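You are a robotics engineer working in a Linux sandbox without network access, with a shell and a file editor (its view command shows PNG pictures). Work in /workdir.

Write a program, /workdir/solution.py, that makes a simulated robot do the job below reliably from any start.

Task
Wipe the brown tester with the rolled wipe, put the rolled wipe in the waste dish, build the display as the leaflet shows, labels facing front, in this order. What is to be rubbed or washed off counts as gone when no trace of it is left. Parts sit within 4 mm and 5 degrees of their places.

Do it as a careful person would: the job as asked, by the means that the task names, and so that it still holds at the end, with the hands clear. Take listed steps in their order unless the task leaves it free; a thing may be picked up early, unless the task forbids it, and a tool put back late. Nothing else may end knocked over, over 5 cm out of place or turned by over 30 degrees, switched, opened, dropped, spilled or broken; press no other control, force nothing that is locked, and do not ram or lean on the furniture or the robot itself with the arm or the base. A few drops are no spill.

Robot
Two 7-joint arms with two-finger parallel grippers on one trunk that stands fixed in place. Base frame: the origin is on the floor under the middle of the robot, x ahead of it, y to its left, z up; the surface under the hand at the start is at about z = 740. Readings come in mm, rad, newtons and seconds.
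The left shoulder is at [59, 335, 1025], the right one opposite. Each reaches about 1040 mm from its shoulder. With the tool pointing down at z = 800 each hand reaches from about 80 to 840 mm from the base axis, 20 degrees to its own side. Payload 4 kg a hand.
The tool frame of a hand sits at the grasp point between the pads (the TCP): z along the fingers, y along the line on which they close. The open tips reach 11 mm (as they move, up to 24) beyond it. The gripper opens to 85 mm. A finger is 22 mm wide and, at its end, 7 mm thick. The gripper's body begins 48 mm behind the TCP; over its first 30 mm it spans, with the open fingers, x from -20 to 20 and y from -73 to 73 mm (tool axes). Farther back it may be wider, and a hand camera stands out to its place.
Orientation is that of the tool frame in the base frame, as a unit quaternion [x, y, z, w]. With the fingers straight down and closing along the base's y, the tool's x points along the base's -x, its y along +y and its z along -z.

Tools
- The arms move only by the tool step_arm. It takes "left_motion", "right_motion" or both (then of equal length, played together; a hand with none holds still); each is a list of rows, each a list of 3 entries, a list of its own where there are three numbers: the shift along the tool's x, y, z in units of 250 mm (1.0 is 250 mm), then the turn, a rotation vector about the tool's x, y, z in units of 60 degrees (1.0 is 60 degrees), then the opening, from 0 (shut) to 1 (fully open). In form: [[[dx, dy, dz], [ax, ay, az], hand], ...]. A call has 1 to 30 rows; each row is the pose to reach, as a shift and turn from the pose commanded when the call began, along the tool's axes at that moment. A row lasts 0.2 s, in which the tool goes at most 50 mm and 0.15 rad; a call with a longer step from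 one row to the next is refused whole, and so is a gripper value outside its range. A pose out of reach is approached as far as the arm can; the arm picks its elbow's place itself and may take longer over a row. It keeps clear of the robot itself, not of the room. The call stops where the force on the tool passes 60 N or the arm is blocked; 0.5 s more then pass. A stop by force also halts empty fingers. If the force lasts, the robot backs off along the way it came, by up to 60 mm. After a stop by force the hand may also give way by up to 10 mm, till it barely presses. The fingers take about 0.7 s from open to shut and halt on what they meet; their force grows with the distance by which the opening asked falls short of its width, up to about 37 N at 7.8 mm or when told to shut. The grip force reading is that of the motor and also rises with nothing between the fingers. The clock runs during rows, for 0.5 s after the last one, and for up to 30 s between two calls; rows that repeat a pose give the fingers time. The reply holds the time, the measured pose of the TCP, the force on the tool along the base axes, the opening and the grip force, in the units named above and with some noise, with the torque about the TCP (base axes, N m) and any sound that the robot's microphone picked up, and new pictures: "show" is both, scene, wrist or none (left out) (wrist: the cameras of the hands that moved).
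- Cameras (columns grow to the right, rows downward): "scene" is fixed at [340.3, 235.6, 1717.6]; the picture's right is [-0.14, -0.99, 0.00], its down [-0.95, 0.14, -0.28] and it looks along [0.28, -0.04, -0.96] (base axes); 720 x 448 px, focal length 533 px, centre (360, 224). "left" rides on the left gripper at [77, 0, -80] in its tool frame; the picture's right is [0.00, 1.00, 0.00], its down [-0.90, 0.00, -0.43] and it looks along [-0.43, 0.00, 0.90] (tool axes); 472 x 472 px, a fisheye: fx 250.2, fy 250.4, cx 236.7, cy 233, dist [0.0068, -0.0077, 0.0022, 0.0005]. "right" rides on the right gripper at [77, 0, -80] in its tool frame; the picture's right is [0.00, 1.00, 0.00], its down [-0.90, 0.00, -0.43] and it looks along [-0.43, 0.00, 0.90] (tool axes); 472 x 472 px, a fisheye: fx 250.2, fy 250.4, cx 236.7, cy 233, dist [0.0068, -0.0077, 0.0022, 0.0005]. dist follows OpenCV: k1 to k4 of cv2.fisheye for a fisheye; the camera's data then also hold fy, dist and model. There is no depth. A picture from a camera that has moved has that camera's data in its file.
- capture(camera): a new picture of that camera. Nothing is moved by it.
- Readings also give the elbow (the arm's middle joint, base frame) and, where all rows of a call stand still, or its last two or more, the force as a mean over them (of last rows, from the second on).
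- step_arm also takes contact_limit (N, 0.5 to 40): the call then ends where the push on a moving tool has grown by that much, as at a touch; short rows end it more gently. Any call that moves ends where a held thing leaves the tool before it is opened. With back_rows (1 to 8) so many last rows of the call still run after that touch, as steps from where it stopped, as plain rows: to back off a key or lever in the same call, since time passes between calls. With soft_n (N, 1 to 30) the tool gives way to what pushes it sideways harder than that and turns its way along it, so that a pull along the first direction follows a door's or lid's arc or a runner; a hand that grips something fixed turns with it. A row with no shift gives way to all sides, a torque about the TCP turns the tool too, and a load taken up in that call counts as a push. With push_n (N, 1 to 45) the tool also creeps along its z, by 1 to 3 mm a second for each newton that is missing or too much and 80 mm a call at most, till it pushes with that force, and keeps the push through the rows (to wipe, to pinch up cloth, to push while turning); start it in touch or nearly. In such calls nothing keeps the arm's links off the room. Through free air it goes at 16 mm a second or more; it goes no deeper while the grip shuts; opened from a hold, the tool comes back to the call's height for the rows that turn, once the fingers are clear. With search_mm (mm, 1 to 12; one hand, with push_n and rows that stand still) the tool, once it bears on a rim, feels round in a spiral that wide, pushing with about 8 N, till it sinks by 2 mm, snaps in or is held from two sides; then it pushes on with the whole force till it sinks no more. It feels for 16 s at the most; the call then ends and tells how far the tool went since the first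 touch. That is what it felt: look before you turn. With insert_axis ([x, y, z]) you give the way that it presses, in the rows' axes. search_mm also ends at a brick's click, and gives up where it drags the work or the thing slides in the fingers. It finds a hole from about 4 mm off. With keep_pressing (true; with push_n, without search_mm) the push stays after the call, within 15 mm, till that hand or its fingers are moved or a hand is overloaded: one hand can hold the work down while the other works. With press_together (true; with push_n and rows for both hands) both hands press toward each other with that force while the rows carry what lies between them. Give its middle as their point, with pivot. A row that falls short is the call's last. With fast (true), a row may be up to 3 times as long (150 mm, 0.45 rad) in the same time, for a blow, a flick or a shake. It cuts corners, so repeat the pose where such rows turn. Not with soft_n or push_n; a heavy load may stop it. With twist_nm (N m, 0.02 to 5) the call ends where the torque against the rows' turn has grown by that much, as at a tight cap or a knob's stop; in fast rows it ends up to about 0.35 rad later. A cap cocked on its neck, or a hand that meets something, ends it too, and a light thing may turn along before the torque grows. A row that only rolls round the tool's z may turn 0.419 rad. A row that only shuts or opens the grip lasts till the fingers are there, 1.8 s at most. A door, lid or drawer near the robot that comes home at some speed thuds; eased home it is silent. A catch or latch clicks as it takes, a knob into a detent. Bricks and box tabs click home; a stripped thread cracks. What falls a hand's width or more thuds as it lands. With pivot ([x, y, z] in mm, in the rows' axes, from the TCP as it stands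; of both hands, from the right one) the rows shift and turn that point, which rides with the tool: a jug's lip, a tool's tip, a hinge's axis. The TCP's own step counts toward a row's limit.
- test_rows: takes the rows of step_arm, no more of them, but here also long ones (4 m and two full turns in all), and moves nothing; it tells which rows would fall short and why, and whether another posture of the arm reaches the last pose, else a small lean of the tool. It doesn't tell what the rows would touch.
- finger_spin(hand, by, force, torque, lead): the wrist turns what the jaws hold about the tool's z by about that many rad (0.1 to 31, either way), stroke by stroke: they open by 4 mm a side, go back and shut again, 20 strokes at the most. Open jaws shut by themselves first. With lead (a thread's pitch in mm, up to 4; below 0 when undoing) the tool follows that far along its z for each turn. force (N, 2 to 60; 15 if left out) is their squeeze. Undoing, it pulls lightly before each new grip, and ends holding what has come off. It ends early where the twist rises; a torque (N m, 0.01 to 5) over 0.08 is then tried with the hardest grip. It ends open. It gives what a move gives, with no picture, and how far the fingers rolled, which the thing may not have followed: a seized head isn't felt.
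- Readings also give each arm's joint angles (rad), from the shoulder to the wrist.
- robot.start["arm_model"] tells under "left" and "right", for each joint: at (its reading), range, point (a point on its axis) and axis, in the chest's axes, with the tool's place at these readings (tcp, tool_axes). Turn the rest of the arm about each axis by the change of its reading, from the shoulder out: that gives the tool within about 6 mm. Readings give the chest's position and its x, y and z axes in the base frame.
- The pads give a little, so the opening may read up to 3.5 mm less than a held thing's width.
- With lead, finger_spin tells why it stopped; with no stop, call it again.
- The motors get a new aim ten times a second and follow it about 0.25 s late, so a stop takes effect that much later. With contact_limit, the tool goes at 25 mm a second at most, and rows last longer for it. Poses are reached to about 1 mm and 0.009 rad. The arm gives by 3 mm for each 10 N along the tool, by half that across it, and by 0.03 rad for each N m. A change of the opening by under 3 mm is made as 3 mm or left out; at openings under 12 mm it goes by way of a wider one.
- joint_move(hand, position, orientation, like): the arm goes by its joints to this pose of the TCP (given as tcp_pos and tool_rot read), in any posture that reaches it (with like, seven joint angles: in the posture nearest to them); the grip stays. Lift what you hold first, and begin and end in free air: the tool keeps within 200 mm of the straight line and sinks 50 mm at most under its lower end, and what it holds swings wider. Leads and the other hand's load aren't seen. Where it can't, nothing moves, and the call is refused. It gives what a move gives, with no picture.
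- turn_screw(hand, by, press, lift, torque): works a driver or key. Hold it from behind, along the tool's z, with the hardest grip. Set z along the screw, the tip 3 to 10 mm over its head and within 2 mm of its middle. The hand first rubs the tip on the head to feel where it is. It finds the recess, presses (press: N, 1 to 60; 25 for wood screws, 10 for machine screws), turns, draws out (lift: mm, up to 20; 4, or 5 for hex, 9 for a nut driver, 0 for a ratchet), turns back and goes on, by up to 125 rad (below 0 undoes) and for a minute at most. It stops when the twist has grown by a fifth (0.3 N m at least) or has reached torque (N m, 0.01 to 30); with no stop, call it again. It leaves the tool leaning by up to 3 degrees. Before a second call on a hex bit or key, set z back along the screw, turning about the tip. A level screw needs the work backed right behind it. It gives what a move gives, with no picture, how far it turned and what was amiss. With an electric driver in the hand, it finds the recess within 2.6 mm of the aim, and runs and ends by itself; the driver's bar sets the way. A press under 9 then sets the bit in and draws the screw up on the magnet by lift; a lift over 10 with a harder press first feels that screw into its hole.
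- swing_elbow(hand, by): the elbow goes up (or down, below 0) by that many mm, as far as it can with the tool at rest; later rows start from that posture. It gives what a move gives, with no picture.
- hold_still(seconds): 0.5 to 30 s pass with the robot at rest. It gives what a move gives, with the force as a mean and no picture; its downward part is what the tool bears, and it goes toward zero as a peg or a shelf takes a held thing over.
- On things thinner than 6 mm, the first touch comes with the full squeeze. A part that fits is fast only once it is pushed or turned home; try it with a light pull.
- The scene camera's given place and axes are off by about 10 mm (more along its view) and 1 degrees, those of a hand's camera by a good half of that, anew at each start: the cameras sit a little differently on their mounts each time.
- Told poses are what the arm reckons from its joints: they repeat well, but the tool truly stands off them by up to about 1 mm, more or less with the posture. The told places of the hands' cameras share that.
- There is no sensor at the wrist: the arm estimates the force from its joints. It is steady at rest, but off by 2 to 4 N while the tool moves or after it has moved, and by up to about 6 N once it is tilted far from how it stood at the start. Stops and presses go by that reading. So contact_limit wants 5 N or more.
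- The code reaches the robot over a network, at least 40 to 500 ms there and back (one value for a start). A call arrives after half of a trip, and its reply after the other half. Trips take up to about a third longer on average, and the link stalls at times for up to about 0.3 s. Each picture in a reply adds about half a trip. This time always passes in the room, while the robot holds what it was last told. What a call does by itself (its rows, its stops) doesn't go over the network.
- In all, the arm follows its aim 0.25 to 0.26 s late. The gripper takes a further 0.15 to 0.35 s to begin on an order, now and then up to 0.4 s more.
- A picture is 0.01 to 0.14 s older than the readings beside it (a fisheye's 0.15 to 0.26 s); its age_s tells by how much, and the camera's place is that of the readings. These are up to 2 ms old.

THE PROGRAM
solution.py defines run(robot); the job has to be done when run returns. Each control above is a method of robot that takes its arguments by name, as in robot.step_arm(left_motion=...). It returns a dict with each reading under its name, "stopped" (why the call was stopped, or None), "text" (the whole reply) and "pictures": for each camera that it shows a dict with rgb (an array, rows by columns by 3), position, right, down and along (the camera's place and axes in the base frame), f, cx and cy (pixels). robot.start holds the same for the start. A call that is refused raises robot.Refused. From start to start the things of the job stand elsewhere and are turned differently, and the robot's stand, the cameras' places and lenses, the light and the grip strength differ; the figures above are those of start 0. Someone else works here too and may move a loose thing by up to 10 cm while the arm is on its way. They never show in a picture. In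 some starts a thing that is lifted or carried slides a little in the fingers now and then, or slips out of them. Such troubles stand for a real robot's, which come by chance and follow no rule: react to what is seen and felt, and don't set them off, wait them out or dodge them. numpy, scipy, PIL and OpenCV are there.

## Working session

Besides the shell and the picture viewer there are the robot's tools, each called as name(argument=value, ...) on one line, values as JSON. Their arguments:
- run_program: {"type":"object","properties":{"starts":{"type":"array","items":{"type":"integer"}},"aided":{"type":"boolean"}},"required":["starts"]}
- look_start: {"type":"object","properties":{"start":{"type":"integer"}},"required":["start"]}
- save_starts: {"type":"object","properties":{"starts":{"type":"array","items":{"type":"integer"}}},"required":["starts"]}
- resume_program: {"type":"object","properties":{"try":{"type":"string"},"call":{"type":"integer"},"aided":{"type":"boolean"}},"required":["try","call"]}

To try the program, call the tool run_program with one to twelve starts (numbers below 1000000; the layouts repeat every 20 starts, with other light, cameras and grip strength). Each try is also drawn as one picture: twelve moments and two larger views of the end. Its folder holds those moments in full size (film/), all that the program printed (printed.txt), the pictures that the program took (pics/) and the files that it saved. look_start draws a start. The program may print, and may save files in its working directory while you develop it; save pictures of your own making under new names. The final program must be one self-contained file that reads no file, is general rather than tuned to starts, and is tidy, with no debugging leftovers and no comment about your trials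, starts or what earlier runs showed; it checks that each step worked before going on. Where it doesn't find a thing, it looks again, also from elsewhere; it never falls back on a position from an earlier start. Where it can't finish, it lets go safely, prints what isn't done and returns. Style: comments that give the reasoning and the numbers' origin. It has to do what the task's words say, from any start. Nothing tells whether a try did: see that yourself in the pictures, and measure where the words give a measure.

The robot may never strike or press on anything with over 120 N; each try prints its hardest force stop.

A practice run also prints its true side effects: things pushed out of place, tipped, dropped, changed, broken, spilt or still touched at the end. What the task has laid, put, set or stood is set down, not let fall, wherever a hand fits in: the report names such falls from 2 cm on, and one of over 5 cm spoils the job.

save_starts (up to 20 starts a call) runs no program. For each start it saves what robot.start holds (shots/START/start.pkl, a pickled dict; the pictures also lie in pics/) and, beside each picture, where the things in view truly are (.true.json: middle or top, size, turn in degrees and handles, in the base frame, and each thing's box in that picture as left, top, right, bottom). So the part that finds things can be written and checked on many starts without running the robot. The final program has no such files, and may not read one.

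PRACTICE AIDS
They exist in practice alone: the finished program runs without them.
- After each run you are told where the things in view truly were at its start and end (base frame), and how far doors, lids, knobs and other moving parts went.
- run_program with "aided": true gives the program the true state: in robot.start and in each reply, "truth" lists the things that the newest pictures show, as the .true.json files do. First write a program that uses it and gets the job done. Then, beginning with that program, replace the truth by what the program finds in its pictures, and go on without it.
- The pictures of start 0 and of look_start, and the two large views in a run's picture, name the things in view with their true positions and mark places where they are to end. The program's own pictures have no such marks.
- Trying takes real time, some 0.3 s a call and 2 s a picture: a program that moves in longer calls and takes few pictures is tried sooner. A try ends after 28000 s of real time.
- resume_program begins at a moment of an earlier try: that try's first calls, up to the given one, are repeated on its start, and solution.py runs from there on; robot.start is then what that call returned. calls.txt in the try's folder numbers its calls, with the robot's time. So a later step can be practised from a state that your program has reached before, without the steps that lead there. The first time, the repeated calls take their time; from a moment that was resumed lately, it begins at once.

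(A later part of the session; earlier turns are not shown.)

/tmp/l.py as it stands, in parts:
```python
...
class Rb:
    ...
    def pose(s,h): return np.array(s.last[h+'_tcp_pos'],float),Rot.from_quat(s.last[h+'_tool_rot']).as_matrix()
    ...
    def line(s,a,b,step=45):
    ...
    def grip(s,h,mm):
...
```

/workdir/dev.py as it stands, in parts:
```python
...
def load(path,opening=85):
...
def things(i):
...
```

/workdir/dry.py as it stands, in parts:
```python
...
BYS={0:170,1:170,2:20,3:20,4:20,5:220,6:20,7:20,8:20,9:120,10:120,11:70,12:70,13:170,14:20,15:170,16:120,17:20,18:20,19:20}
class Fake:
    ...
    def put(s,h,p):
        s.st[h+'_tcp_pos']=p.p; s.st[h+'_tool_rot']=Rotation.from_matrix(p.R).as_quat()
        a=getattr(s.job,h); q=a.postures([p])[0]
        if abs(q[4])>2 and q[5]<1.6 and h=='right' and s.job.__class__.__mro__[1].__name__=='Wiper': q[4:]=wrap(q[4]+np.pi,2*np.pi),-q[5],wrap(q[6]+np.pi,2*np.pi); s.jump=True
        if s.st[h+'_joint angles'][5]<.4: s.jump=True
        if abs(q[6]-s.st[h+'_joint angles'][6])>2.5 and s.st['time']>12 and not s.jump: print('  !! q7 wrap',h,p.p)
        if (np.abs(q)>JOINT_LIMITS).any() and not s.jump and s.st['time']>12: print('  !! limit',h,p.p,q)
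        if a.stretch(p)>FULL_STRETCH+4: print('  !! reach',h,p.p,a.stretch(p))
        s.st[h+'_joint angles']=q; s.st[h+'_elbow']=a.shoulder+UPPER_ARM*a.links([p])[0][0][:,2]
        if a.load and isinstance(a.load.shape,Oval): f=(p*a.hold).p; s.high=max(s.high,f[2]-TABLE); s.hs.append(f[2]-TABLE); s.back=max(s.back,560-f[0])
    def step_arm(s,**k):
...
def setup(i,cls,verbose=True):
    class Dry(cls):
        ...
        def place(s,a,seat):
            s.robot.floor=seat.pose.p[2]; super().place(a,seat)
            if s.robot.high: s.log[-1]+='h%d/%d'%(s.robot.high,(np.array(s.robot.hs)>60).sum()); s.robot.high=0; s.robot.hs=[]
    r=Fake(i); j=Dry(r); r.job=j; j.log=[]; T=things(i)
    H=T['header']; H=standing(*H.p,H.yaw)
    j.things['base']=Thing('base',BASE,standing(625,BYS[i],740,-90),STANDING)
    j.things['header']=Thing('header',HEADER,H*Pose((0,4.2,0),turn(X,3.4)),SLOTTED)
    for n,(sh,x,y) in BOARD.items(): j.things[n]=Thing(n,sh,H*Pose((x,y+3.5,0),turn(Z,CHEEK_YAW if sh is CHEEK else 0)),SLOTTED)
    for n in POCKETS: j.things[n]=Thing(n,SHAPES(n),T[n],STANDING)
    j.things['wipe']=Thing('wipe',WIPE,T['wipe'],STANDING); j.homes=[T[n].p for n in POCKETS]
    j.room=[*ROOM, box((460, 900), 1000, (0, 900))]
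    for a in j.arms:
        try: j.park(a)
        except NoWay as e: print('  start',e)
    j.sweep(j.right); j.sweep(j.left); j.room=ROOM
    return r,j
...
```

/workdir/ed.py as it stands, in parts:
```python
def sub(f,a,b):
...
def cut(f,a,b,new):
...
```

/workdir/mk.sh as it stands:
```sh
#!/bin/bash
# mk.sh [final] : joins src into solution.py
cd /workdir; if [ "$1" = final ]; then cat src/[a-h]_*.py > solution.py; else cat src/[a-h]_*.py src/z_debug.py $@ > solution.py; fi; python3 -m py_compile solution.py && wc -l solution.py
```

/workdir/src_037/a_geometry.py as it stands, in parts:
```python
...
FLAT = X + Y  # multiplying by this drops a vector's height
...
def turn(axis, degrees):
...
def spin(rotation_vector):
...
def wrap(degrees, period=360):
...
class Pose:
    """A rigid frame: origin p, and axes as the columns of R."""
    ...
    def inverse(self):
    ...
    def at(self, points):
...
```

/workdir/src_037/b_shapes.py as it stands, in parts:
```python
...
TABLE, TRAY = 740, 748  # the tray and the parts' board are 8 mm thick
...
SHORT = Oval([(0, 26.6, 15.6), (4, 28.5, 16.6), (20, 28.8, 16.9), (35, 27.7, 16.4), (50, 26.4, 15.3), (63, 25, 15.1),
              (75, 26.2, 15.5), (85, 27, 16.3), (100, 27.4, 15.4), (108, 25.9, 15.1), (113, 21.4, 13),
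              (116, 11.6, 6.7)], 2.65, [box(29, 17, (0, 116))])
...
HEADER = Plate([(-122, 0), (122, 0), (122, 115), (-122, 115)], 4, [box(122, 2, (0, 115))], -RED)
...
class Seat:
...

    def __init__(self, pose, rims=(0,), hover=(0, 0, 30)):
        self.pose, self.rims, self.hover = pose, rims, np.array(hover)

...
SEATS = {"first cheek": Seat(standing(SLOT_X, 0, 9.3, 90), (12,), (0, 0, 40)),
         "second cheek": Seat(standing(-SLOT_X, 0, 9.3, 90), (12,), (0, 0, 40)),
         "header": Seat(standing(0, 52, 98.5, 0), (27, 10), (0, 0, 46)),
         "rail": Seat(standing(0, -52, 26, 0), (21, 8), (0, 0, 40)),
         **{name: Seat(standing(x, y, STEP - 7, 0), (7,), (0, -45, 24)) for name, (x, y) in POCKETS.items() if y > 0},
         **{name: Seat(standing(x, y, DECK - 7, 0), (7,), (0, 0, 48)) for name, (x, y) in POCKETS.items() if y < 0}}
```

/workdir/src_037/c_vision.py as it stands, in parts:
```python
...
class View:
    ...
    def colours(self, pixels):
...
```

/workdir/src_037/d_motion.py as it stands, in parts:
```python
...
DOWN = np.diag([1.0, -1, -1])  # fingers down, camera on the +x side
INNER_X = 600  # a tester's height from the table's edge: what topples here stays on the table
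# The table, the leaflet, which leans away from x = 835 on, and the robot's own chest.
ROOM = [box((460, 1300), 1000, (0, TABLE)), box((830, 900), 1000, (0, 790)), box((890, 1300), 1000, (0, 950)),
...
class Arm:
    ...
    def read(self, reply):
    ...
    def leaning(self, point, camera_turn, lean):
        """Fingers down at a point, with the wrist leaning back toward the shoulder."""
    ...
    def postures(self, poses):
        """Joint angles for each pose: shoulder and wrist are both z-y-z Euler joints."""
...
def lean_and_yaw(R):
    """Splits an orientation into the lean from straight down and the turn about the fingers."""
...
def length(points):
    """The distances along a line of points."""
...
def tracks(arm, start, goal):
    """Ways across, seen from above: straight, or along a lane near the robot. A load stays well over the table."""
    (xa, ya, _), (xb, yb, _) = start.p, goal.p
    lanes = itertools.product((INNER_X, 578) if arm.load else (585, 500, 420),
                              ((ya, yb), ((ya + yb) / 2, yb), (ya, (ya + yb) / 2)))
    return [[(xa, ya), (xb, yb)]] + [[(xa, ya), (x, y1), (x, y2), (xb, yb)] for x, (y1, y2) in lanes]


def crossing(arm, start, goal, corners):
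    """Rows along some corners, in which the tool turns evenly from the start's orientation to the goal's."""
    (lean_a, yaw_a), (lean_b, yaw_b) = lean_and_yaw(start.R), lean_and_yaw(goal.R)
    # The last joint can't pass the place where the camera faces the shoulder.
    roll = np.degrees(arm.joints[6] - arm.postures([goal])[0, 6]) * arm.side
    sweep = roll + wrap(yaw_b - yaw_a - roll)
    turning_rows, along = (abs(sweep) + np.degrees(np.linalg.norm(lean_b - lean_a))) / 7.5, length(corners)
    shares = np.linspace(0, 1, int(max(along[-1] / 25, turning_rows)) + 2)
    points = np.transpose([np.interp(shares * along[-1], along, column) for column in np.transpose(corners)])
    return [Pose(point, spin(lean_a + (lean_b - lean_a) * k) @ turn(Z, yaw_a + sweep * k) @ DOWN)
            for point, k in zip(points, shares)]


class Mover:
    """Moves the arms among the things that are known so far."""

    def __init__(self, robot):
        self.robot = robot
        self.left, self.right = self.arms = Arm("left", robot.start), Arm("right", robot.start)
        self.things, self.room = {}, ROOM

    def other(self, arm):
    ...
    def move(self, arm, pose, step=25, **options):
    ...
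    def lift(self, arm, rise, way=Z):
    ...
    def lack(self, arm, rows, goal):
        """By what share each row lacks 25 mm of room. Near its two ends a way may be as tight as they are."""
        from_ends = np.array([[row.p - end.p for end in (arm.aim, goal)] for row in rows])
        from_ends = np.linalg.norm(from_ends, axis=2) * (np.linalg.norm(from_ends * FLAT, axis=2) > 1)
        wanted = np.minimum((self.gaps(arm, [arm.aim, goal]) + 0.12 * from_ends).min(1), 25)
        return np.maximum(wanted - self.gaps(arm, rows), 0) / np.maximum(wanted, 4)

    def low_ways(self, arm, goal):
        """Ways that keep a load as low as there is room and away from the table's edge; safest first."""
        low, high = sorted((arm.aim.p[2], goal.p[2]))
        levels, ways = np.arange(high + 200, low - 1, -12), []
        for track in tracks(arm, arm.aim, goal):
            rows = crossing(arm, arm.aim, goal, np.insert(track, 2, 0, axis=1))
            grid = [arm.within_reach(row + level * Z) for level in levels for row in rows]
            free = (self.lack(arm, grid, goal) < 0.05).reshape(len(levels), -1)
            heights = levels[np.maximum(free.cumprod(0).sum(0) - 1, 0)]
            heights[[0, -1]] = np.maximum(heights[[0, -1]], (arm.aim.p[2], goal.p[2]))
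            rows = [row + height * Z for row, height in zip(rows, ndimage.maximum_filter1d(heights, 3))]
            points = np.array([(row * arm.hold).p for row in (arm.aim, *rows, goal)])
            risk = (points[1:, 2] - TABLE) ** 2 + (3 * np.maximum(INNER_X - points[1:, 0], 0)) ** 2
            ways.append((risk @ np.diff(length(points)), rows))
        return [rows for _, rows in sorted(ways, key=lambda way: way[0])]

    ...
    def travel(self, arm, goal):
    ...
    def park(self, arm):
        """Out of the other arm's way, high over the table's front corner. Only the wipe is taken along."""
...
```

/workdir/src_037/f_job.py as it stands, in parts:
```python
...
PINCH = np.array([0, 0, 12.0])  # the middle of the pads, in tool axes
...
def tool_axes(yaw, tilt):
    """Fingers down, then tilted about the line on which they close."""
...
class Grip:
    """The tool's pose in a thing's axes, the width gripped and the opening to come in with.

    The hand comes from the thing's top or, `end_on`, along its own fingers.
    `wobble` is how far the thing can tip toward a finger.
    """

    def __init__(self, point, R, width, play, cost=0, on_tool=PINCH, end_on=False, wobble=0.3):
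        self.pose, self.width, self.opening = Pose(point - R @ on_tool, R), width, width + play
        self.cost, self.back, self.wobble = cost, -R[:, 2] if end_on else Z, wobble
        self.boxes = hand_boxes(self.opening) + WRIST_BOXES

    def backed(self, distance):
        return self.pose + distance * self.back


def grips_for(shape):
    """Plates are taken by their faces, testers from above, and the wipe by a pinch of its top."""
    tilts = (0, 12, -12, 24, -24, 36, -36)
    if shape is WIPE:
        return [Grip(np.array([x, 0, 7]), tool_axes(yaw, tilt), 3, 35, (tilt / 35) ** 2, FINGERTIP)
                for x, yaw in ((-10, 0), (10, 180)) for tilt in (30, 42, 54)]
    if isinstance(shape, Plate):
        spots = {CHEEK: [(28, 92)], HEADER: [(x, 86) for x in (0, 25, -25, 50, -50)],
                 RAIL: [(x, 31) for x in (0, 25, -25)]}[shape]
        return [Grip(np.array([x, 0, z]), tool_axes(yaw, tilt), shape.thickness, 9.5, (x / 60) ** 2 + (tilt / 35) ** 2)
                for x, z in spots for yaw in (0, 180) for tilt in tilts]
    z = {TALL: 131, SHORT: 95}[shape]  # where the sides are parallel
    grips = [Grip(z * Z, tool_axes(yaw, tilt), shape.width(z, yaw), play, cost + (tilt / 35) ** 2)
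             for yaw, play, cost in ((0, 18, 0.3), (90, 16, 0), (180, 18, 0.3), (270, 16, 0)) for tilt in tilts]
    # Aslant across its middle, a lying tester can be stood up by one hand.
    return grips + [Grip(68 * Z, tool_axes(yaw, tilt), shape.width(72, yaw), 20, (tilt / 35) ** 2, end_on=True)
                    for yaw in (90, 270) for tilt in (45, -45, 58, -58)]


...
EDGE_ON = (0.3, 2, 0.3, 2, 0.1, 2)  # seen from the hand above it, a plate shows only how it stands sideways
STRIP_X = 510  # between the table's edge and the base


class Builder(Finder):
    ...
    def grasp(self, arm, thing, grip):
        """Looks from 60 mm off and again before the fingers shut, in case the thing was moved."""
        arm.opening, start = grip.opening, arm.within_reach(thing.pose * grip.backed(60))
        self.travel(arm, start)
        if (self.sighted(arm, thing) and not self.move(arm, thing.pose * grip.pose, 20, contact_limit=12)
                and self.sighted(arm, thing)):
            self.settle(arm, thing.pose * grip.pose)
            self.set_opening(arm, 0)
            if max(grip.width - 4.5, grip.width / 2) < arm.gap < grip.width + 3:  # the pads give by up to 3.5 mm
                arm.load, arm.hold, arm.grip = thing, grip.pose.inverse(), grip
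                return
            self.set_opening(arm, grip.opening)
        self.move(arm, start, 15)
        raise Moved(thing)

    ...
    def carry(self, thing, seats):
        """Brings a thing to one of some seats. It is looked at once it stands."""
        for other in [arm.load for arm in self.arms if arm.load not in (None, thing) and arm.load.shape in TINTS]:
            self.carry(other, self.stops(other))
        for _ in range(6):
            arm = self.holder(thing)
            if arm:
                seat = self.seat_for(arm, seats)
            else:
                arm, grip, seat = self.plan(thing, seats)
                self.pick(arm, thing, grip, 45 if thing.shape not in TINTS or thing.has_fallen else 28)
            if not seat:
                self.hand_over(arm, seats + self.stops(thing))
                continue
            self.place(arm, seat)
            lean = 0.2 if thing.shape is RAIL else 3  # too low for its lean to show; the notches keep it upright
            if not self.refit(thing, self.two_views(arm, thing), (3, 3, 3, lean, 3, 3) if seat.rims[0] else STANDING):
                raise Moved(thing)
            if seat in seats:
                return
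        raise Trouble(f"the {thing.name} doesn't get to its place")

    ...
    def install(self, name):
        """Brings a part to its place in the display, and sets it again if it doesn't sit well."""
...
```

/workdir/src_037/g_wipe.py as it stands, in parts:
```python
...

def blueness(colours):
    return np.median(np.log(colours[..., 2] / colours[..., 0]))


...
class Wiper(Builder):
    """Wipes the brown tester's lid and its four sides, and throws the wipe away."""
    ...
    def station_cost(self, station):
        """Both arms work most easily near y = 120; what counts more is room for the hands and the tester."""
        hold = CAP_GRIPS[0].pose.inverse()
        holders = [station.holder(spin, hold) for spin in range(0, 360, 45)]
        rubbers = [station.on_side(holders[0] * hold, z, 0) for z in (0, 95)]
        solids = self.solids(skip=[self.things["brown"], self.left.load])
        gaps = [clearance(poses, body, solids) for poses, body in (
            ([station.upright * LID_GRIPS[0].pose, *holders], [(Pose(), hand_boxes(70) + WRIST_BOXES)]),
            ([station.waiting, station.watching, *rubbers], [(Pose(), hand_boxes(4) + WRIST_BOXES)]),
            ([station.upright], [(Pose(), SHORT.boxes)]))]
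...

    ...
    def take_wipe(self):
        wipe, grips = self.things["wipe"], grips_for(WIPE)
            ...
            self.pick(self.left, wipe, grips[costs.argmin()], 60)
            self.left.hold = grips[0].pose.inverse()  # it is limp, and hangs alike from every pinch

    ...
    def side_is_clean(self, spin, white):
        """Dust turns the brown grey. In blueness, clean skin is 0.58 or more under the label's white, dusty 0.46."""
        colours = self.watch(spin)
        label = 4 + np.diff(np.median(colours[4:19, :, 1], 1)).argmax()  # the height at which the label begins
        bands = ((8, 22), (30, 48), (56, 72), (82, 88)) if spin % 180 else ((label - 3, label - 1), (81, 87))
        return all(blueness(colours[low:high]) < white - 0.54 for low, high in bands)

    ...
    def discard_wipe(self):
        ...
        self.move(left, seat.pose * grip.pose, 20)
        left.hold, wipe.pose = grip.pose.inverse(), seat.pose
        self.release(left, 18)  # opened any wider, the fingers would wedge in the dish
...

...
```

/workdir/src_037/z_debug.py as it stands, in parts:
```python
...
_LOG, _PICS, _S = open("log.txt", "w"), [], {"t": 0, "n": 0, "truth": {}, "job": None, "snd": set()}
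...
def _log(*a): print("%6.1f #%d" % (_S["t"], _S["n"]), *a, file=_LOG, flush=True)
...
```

```bash
cd /workdir; cat > t73.py <<'EOF'
import re,glob,numpy as np,collections
D=collections.defaultdict(list)
for d in sorted(glob.glob('runs/0[23]*_start*')):
    try: L=open(d+'/log.txt').read()
    except: continue
    if 'INJECT' in L: continue
    for m in re.finditer(r'GAUGE ([a-z ]+?) pic (\d+) sup ([\d.]+) slide \[(.*?)\]',L):
        v=np.array(m.group(4).split(),float); D[m.group(1)].append((d[5:],m.group(2),float(m.group(3)),v))
for n,R in D.items():
    z=np.array([r[3][2] for r in R]); o=np.argsort(-np.abs(z))[:6]
    print(n,len(R),'|z|>3:',(np.abs(z)>3).sum(),'>7:',(np.abs(z)>7).sum(),[(R[k][0],R[k][1],round(float(z[k]),1)) for k in o])
EOF
python3 t73.py; sed -n '/^def clearance/,/^def in_sight/p' src/a_geometry.py
```

```text
first cheek 35 |z|>3: 1 >7: 1 [('026_start72', '51', -24.3), ('034_start98', '47', -2.6), ('037_start110', '47', -2.4), ('035_start103', '49', -2.1), ('032_start61', '5', -1.1), ('034_start99', '49', 1.0)]
brown 310 |z|>3: 31 >7: 0 [('034_start99', '38', 5.9), ('034_start96', '38', 5.6), ('035_start103', '38', -5.3), ('035_start103', '39', -5.3), ('034_start97', '38', 5.3), ('034_start101', '41', 5.2)]
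second cheek 30 |z|>3: 1 >7: 0 [('026_start79', '53', -3.4), ('037_start109', '55', 1.1), ('034_start89', '55', 1.0), ('034_start101', '53', 1.0), ('034_start97', '53', 1.0), ('034_start93', '53', 0.9)]
header 66 |z|>3: 2 >7: 2 [('034_start89', '63', -10.9), ('034_start89', '61', -10.6), ('034_start92', '67', 1.8), ('034_start92', '65', 1.7), ('034_start92', '69', 1.7), ('037_start109', '61', 1.7)]
rail 66 |z|>3: 0 >7: 0 [('034_start99', '71', -2.8), ('026_start74', '69', -2.7), ('026_start72', '71', -2.6), ('035_start104', '80', -2.5), ('026_start72', '73', -2.2), ('034_start101', '67', 2.2)]
orange 36 |z|>3: 2 >7: 0 [('035_start107', '90', -6.3), ('026_start72', '86', -3.4), ('037_start109', '97', -2.8), ('037_start109', '108', -1.6), ('034_start94', '96', 1.0), ('034_start92', '104', 0.9)]
teal 32 |z|>3: 3 >7: 0 [('037_start108', '82', -5.8), ('034_start91', '83', -4.7), ('034_start89', '85', -4.2), ('035_start105', '83', -2.5), ('035_start107', '83', 1.6), ('034_start98', '92', 1.4)]
grey 26 |z|>3: 0 >7: 0 [('034_start91', '105', -1.9), ('034_start101', '118', -1.7), ('026_start79', '103', -1.6), ('037_start111', '103', -1.6), ('034_start94', '109', 1.5), ('035_start107', '103', -1.3)]
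pink 38 |z|>3: 5 >7: 0 [('035_start104', '87', -5.7), ('034_start91', '76', -5.0), ('034_start101', '85', -3.5), ('031_start65', '18', -3.3), ('035_start103', '82', -3.3), ('034_start89', '78', -2.1)]
def clearance(poses, body, solids, enough=40):
    """For each pose, how near the body (solids that ride on the pose) comes to the other solids.

    Two boxes are at least as far apart as their shadows on any line. The lines
    tried are those of the separating axis theorem, so no thin plate is missed.
    """
    (middles, axes, halves), (centres, other_axes, other_halves) = blocks(body), blocks(solids)
    turns = np.array([pose.R.T for pose in poses])
    middles, axes = np.array([pose.p for pose in poses])[:, None] + middles @ turns, axes @ turns[:, None]
    arms, other_arms = axes * halves[..., None], other_axes * other_halves[..., None]
    extent = np.abs(arms).sum(-2)[:, :, None] + np.abs(other_arms).sum(-2)
    n, a, b = (np.abs(middles[:, :, None] - centres) < extent + enough).all(-1).nonzero()
    u, v = axes[n, a], other_axes[b]
    lines = np.concatenate([u, v, unit(np.cross(u[:, :, None], v[:, None])).reshape(-1, 9, 3)], 1)
    vectors = np.concatenate([(middles[n, a] - centres[b])[:, None], arms[n, a], other_arms[b]], 1)
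    shadows = np.abs(lines @ vectors.transpose(0, 2, 1))
    gaps = np.full(len(poses), float(enough))
    np.minimum.at(gaps, n, (shadows[..., 0] - shadows[..., 1:].sum(-1)).max(1))
    return gaps
```

```bash
cd /workdir; cat > e.py <<'EOF'
from ed import *
sub('d_motion.py','''    """Ways across, seen from above: straight, or along a lane near the robot. A load stays well over the table."""
    (xa, ya, _), (xb, yb, _) = start.p, goal.p
    lanes = itertools.product((INNER_X, 578) if arm.load else (585, 500, 420),
                              ((ya, yb), ((ya + yb) / 2, yb), (ya, (ya + yb) / 2)))
    return [[(xa, ya), (xb, yb)]] + [[(xa, ya), (x, y1), (x, y2), (xb, yb)] for x, (y1, y2) in lanes]
''','''    """Ways across, seen from above: straight, or along a lane near the robot.

    A load stays well over the table. Only a tester, which stays upright after a short drop, may go along the strip.
    """
    (xa, ya, _), (xb, yb, _) = start.p, goal.p
    lanes = (585, 500, 420) if not arm.load else (600, 578, STRIP_X) if isinstance(arm.load.shape, Oval) else (600,)
    spans = [np.interp(span, (0, 1), (ya, yb)) for span in ((0, 1), (0.25, 1), (0.5, 1), (0, 0.5))]
    return [[(xa, ya), (xb, yb)]] + [[(xa, ya), (x, y1), (x, y2), (xb, yb)] for x in lanes for y1, y2 in spans]
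''')
sub('d_motion.py','''INNER_X = 600  # a tester's height from the table's edge: what topples here stays on the table
''','''STRIP_X = 510  # on the strip of table between its edge and the base
''')
sub('f_job.py','''STRIP_X = 510  # between the table's edge and the base
''','')
sub('d_motion.py','''        """Ways that keep a load as low as there is room and away from the table's edge; safest first."""
        low, high = sorted((arm.aim.p[2], goal.p[2]))
        levels, ways = np.arange(high + 200, low - 1, -12), []''','''        """Ways that keep a load as low as there is room, safest first: the nearer the table's edge, the lower."""
        low, high = sorted((arm.aim.p[2], goal.p[2]))
        levels, ways = np.arange(low, high + 210, 10)[::-1], []''')
sub('d_motion.py','''            risk = (points[1:, 2] - TABLE) ** 2 + (3 * np.maximum(INNER_X - points[1:, 0], 0)) ** 2
''','''            risk = np.abs(points[1:, 2] - TABLE) ** 3 / np.maximum(points[1:, 0] - 440, 30) ** 2
''')
sub('f_job.py','thing.has_fallen else 28)','thing.has_fallen else 18)')
sub('b_shapes.py','hover=(0, 0, 30)):','hover=(0, 0, 20)):')
sub('g_wipe.py','''def blueness(colours):
    return np.median(np.log(colours[..., 2] / colours[..., 0]))''','''def blueness(colours, percent=50):
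    return np.percentile(np.log(colours[..., 2] / colours[..., 0]), percent)''')
sub('g_wipe.py','''        """Dust turns the brown grey. In blueness, clean skin is 0.58 or more under the label's white, dusty 0.46."""
''','''        """Dust turns the brown grey all over, a highlight only in places, so the brownest fifth of a band counts.

        In blueness that is 0.6 or more under the label's white when it is clean, and 0.5 at most when it is dusty.
        """
''')
sub('g_wipe.py','blueness(colours[low:high]) < white - 0.54','blueness(colours[low:high], 20) < white - 0.55')
# rocked grips for the header
sub('f_job.py','''    `wobble` is how far the thing can tip toward a finger.
    """

    def __init__(self, point, R, width, play, cost=0, on_tool=PINCH, end_on=False, wobble=0.3):
        self.pose, self.width, self.opening = Pose(point - R @ on_tool, R), width, width + play
''','''    `wobble` is how far the thing can tip toward a finger, and `rock` how far
    the shutting fingers rock it about its lower edge. `hold` is its pose in them.
    """

    def __init__(self, point, R, width, play, cost=0, on_tool=PINCH, end_on=False, wobble=0.3, rock=0):
        self.hold, self.width, self.opening = Pose(point - R @ on_tool, R).inverse(), width, width + play
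        self.pose = Pose(R=turn(X, rock)) * self.hold.inverse()
''')
sub('f_job.py','''        return [Grip(np.array([x, 0, z]), tool_axes(yaw, tilt), shape.thickness, 9.5, (x / 60) ** 2 + (tilt / 35) ** 2)
                for x, z in spots for yaw in (0, 180) for tilt in tilts]''','''        rocks = (0, 7) if shape is HEADER else (0,)  # leaning away in its holder, it may be just out of reach
        return [Grip(np.array([x, 0, z]), tool_axes(yaw, tilt), shape.thickness, 9.5 + 4 * rock,
                     (x / 60) ** 2 + (tilt / 35) ** 2 + rock / 2, rock=rock)
                for x, z in spots for yaw in (0, 180) for tilt in tilts for rock in rocks]''')
sub('f_job.py','thing, grip.pose.inverse(), grip','thing, grip.hold, grip')
EOF
python3 e.py; grep -n "pose.inverse()" src/g_wipe.py; sed -i 's/grips\[0\]\.pose\.inverse()/grips[0].hold/; s/CAP_GRIPS\[0\]\.pose\.inverse()/CAP_GRIPS[0].hold/; s/= grip\.pose\.inverse(), seat\.pose/= grip.hold, seat.pose/' src/g_wipe.py; grep -n "\.hold" src/g_wipe.py | head -5
sed -i "s/s.hs.append(f\[2\]-TABLE);/s.hs.append(f[2]-TABLE); s.__dict__.setdefault('xs',[]).append(f[0]);/; s/s.log\[-1\]+='h%d\/%d'%(s.robot.high,(np.array(s.robot.hs)>60).sum());/s.log[-1]+='h%d\/%d,x%d'%(s.robot.high,(np.array(s.robot.hs)>60).sum(),min(s.robot.xs)); s.robot.xs=[];/" dry.py
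./mk.sh; (timeout 550 python3 dry.py 0 2 5 9 11 > /tmp/d1.txt 2>&1 &) ; timeout 550 python3 dry.py 3 8 13 16 18; sleep 5; cat /tmp/d1.txt
```

```text
61:        hold = CAP_GRIPS[0].pose.inverse()
92:            self.left.hold = grips[0].pose.inverse()  # it is limp, and hangs alike from every pinch
158:            self.right.hold = self.right.pose.inverse() * pose
235:        left.hold, wipe.pose = grip.pose.inverse(), seat.pose
61:        hold = CAP_GRIPS[0].hold
62:        holders = [station.holder(spin, hold) for spin in range(0, 360, 45)]
74:        if self.station and not self.holder(brown):
81:        if not brown.has_fallen and not self.holder(brown):
92:            self.left.hold = grips[0].hold  # it is limp, and hangs alike from every pinch
2177 solution.py
3 fir:L12/2.3 sec:L0/0.2 hea:L12/0.3 rai:L0/1.8 pin:R12/0.1h155/30,x512 tea:R12/1.4h165/21,x602 ora:R12/0.6h165/19,x602 bro:R12/0.1h75/8,x512 gre:R24/1.1h75/8,x514 | t 601 calls 246 pics 75 cpu 6 
8 fir:L12/2.3 sec:L0/0.2 hea:L12/0.3 rai:L0/1.8 pin:R12/0.8h166/36,x594 tea:R0/1.6h166/26,x600 ora:R12/0.6h165/19,x602 bro:R12/0.1h75/8,x511 gre:R24/1.1h75/8,x514 | t 579 calls 241 pics 75 cpu 6 
13 fir:L0/0.8 sec:L0/0.2 hea:L0/0.0 rai:L0/1.8 pin:R0>stop/0.3h150/14,x510 pin:L12/0.1h89/29,x510 tea:R24/1.3h155/23,x582 ora:R12/0.7h155/25,x512 bro:L12/0.2h75/8,x512 gre:R12/0.7h75/8,x508 | t 653 calls 264 pics 81 cpu 8 
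16 fir:L0/0.8 sec:L0/0.2 hea:L0/0.1 rai:L0/1.8 pin:R24/0.8h186/36,x589 tea:R12/1.1h165/21,x602 ora:R12/0.6h155/23,x512 bro:L12/0.1h75/8,x512 gre:R24/1.1h75/8,x511 | t 605 calls 245 pics 75 cpu 8 
18 fir:L12/2.3 sec:L0/0.2 hea:L12/0.3 rai:L0/1.8 pin:R12/0.1h155/30,x512 tea:R12/0.6h165/22,x602 ora:R12/0.6h165/21,x602 bro:R12/0.1h75/8,x512 gre:R12/1.0h75/8,x512 | t 591 calls 244 pics 75 cpu 6 
0 fir:L0/1.2 sec:L0/0.2 hea:L12/0.7 rai:L0/1.8 pin:R0>stop/0.0h150/28,x510 pin:L12/0.1h89/29,x510 tea:L24/1.7h155/22,x582 ora:R12/0.7h155/19,x580 bro:L12/0.3h81/37,x520 gre:R12/0.7h76/9,x505 | t 657 calls 266 pics 81 cpu 8 
2 fir:L12/2.3 sec:L0/0.2 hea:L12/0.3 rai:L0/1.8 pin:R12/0.1h155/32,x508 tea:R12/0.6h155/24,x512 ora:R12/0.6h165/21,x602 bro:R12/0.1h75/8,x512 gre:R24/1.1h75/8,x514 | t 605 calls 248 pics 75 cpu 6 
5 fir:L0/0.8 sec:L0/0.2 hea:L0/0.0 rai:L0/1.8 pin:L36/2.3h155/27,x516 tea:L24/0.9h155/23,x514 ora:L24/1.4h157/25,x503 bro:L12/0.2h75/8,x512 gre:L24/1.1h75/8,x514 | t 628 calls 250 pics 75 cpu 7 
9 fir:L0/0.8 sec:L0/0.2 hea:L0/0.1 rai:L0/1.8 pin:R24/0.9h155/27,x514 tea:R12/1.1h155/23,x512 ora:R12/0.6h165/21,x602 bro:L12/0.2h75/8,x512 gre:R12/0.8h75/8,x512 | t 586 calls 240 pics 75 cpu 6 
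11 fir:L0/1.5 sec:L0/0.2 hea:L12/0.2 rai:L0/1.8 pin:R24/0.6h155/31,x514 tea:R12/0.6h155/24,x580 ora:R12/0.6h165/22,x602 bro:R24/0.5h75/8,x513 gre:R24/1.1h75/8,x514 | t 600 calls 245 pics 75 cpu 7 
```

```bash
cd /workdir; cat > t74.py <<'EOF'
from dry import *
ims=[]
for i in map(int,sys.argv[1:]):
    r,j=setup(i,Builder); put=r.put; T={}
    def p2(h,p):
        put(h,p); a=getattr(j,h)
        if a.load: T.setdefault(a.load.name,[]).append((p*a.hold))
    r.put=p2; first={n:t.pose for n,t in j.things.items()}
    for n in SEATS: j.install(n)
    im=np.full((400,1000,3),255,np.uint8); P=lambda p:(int(500-(p[1]-BYS[i])*1.1),int(390-(p[0]-440)*1.1))
    for n,t in j.things.items():
        for pose in (first[n],t.pose):
            lo,hi=t.shape.boxes[0]; c=pose.at(np.array([[lo[0],lo[1],0],[hi[0],lo[1],0],[hi[0],hi[1],0],[lo[0],hi[1],0]])); cv2.polylines(im,[np.array([P(q) for q in c])],True,(170,170,170))
    cv2.line(im,P((470,-900)),P((470,900)),(0,0,0))
    for n,col in dict(pink=(180,0,255),teal=(160,160,0),orange=(0,140,255),brown=(20,60,120),grey=(0,0,0)).items():
        last=None
        for q in T[n]:
            cv2.circle(im,P(q.p),2,col,-1)
            if last is None or np.linalg.norm((q.p-last)*FLAT)>35: cv2.putText(im,'%d'%(q.p[2]-TABLE),P(q.p),0,.4,col); last=q.p
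        cv2.polylines(im,[np.array([P(q.p) for q in T[n]])],False,col)
    cv2.putText(im,str(i),(5,20),0,.7,(0,0,0)); ims.append(im[:,250:])
cv2.imwrite('v/a.png',np.vstack([np.hstack(ims[k:k+2]) for k in range(0,len(ims),2)]))
EOF
python3 t74.py 3 0 5 16
```

```text
(no output)
```

View /workdir/v/a.png

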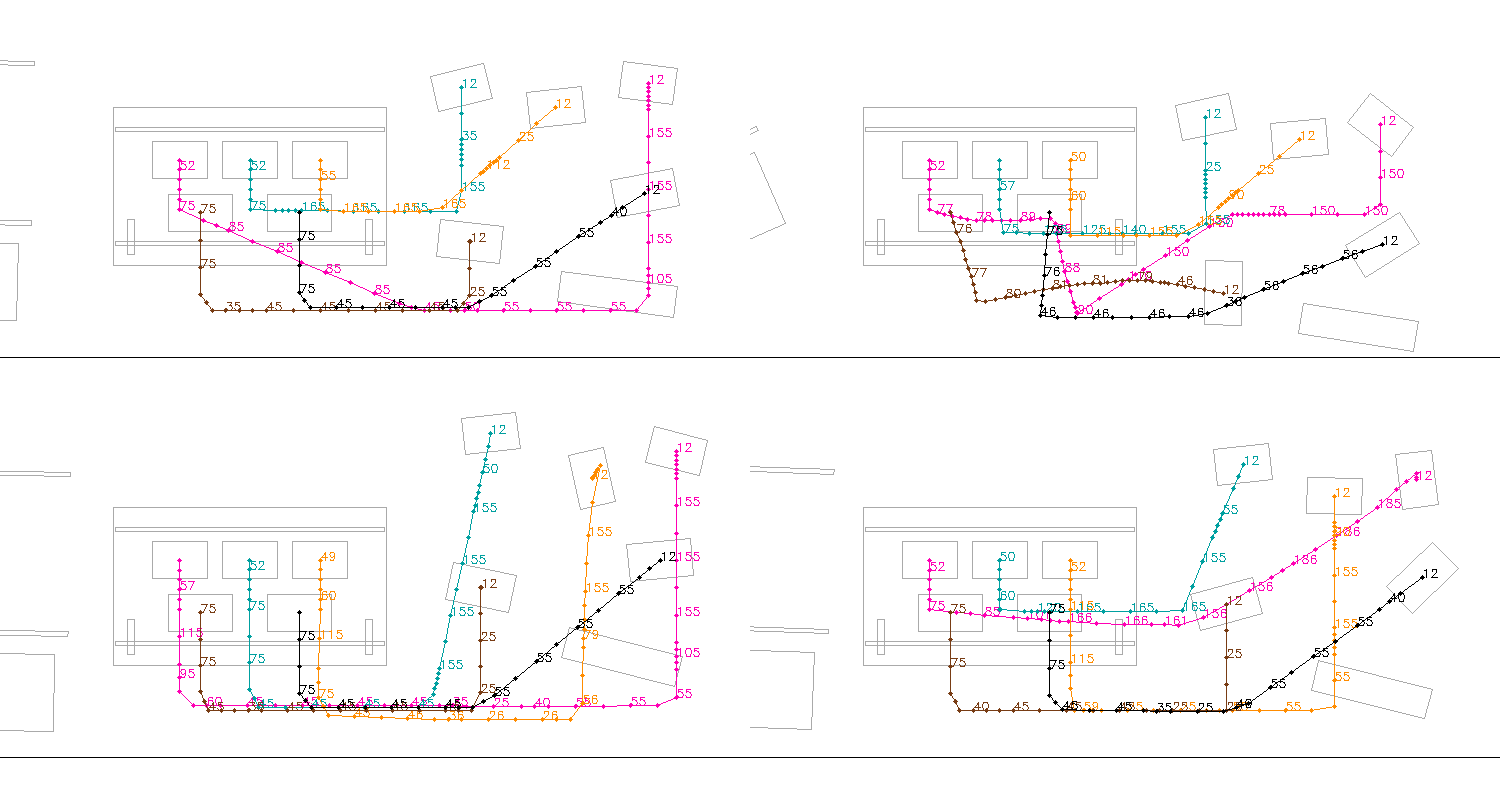

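```bash
cd /workdir; cat > e.py <<'EOF'
from ed import *
sub('d_motion.py','''    A load stays well over the table. Only a tester, which stays upright after a short drop, may go along the strip.
''','''    A load stays well over the table. Only a short tester, which can keep low all the way, may go along the strip.
''')
sub('d_motion.py','if isinstance(arm.load.shape, Oval) else (600,)','if arm.load.shape is SHORT else (600,)')
cut('d_motion.py','def crossing(','class Mover:','''def crossing(arm, start, goal, corners, upright=False):
    """Rows along some corners, in which the tool turns evenly from the start's orientation to the goal's.

    To keep a load `upright`, the tool's lean turns along with it.
    """
    (lean_a, yaw_a), (lean_b, yaw_b) = lean_and_yaw(start.R), lean_and_yaw(goal.R)
    # The last joint can't pass the place where the camera faces the shoulder.
    roll = np.degrees(arm.joints[6] - arm.postures([goal])[0, 6]) * arm.side
    sweep = roll + wrap(yaw_b - yaw_a - roll)
    change = lean_b @ turn(Z, upright * sweep) - lean_a
    turning_rows, along = (abs(sweep) + np.degrees(np.linalg.norm(change))) / 7.5, length(corners)
    shares = np.linspace(0, 1, int(max(along[-1] / 25, turning_rows)) + 2)
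    points = np.transpose([np.interp(shares * along[-1], along, column) for column in np.transpose(corners)])
    return [Pose(point, spin(turn(Z, upright * sweep * k) @ (lean_a + change * k)) @ turn(Z, yaw_a + sweep * k) @ DOWN)
            for point, k in zip(points, shares)]


''')
sub('d_motion.py','''        for track in tracks(arm, arm.aim, goal):
            rows = crossing(arm, arm.aim, goal, np.insert(track, 2, 0, axis=1))''','''        for track, upright in itertools.product(tracks(arm, arm.aim, goal), (True, False)):
            rows = crossing(arm, arm.aim, goal, np.insert(track, 2, 0, axis=1), upright)''')
sub('d_motion.py','''            ways.append((risk @ np.diff(length(points)), rows))''','''            ways.append((risk @ np.diff(length(points)) * (1 if upright else 1.5), rows))''')
sub('d_motion.py','''        """By what share each row lacks 25 mm of room. Near its two ends a way may be as tight as they are."""
''','''        """By what share each row lacks room: 25 mm, or 20 with a tester, which is to keep low and slides by 7 at most.

        Near its two ends a way may be as tight as they are.
        """
        room = 20 if arm.load and isinstance(arm.load.shape, Oval) else 25
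''')
sub('d_motion.py','.min(1), 25)','.min(1), room)')
EOF
python3 e.py; sed -i "s/j.things\['wipe'\]=Thing('wipe',WIPE,T\['wipe'\],STANDING);/j.things['wipe']=Thing('wipe',WIPE,T['wipe'] if cls is not Builder else j.things['dish'].pose+5*Z,STANDING);/" dry.py; ./mk.sh; python3 t74.py 3 0 5 10 & timeout 550 python3 dry.py 1 4 6 7 10 12; wait
```

```text
2185 solution.py
1 fir:L0/0.8 sec:L0/0.2 hea:L0/0.0 rai:L0/1.8 pin:R36/1.6h155/34,x603 tea:R12>stop/0.1h159/22,x509 tea:L12/0.6h89/28,x510 ora:R12/0.7h155/16,x602 bro:L12/0.1h75/8,x512 gre:R12/0.9h75/8,x512 | t 643 calls 265 pics 81 cpu 8 
4 fir:L12/2.3 sec:L0/0.2 hea:L12/0.3 rai:L0/1.8 pin:R12/0.1h175/34,x602 tea:R12/0.6h155/22,x602 ora:R12/0.6h155/20,x602 bro:R24/0.6h75/8,x514 gre:R24/1.1h75/8,x514 | t 606 calls 249 pics 75 cpu 6 
6 fir:L12/2.3 sec:L0/0.2 hea:L12/0.4 rai:L0/1.8 pin:R12/0.1h175/33,x602 tea:R12/0.6h155/20,x602 ora:R12/0.6h155/19,x601 bro:R12/0.1h75/10,x507 gre:R24/1.2h75/8,x514 | t 595 calls 245 pics 75 cpu 7 
7 fir:L12/2.3 sec:L0/0.2 hea:L12/0.3 rai:L0/1.8 pin:R12/0.1h175/33,x602 tea:R0/1.5h156/26,x599 ora:R12/0.6h155/17,x603 bro:L12/0.1h75/8,x512 gre:R24/1.2h75/8,x514 | t 632 calls 251 pics 75 cpu 8 
10 fir:L0/0.8 sec:L0/0.2 hea:L0/0.2 rai:L0/1.8 pin:R24/0.9h175/33,x603 tea:R12>stop/0.4h159/22,x509 tea:L12/0.6h89/28,x509 ora:R12/0.6h155/19,x602 bro:L12/0.1h75/8,x512 gre:R0/0.6h75/11,x510 | t 631 calls 262 pics 81 cpu 9 
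12 fir:L0/1.5 sec:L0/0.2 hea:L12/0.1 rai:L0/1.8 pin:R12>stop/0.1h179/25,x509 pin:L12/0.1h77/25,x509 tea:R12/0.6h155/23,x602 ora:R12/0.6h155/19,x602 bro:R12/0.1h75/8,x512 gre:R24/1.1h75/8,x514 | t 664 calls 268 pics 81 cpu 12 
```

View /workdir/v/a.png

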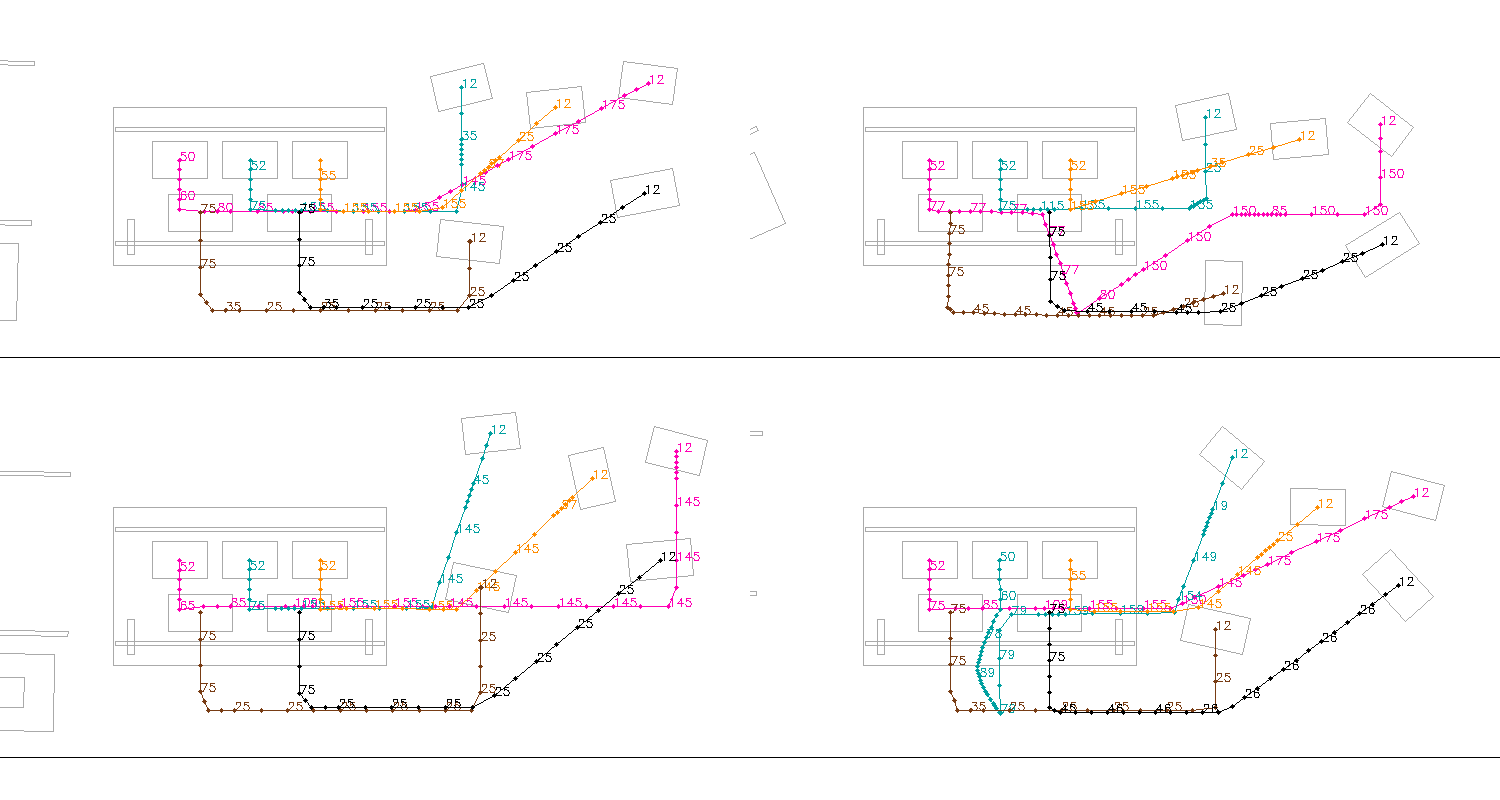

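```bash
cd /workdir; cat > src/y_push.txt <<'EOF'

_install0 = Wiper.install
def _install(self, name):
    h = self.things["header"]
    if name == "header" and h.pose.p[0] > 755 and not _S.get("pushed"):
        _S["pushed"] = 1; a = self.left; a.opening = 0; self.park(self.right)
        top = h.pose.at((0, 0, 115)); n = -h.pose.R[:, 1] * FLAT; R = a.leaning(top, 90, 25)
        tool = lambda d, z: Pose(top + d * n + z * Z - 24 * R[:, 2], R)
        _log("PUSH"); self.travel(a, tool(30, 40)); self.move(a, tool(30, -10)); self.move(a, tool(-4, -10), 5); self.move(a, tool(30, -10)); self.lift(a, 50)
    _install0(self, name)
Wiper.install = _install
EOF
./mk.sh src/y_fake.txt src/y_push.txt; timeout 300 python3 dryw.py 8 10 0 5; awk 'length>120' src/[a-h]_*.py
```

```text
2206 solution.py
8 bro:R0/0.0h50/0,x507 wi30/0.6 [y100 b45 c2.9]h48/0,x506 z748 y-90 | t 409 cloth 202 cpu 2 {}
10 bro:L0/0.0h50/0,x507 wi30/0.4 [y120 b59 c2.3]h48/0,x506 z748 y-90 | t 426 cloth 202 cpu 2 {}
0 bro:L0/0.0h50/0,x507 wi54/1.3 [y110 b59 c2.5]h48/0,x506 z748 y-90 | t 415 cloth 201 cpu 2 {}
5 bro:L0/0.0h40/0,x507 wi42/0.7 [y120 b59 c2.3]h48/0,x506 z748 y-90 | t 415 cloth 202 cpu 2 {}
```

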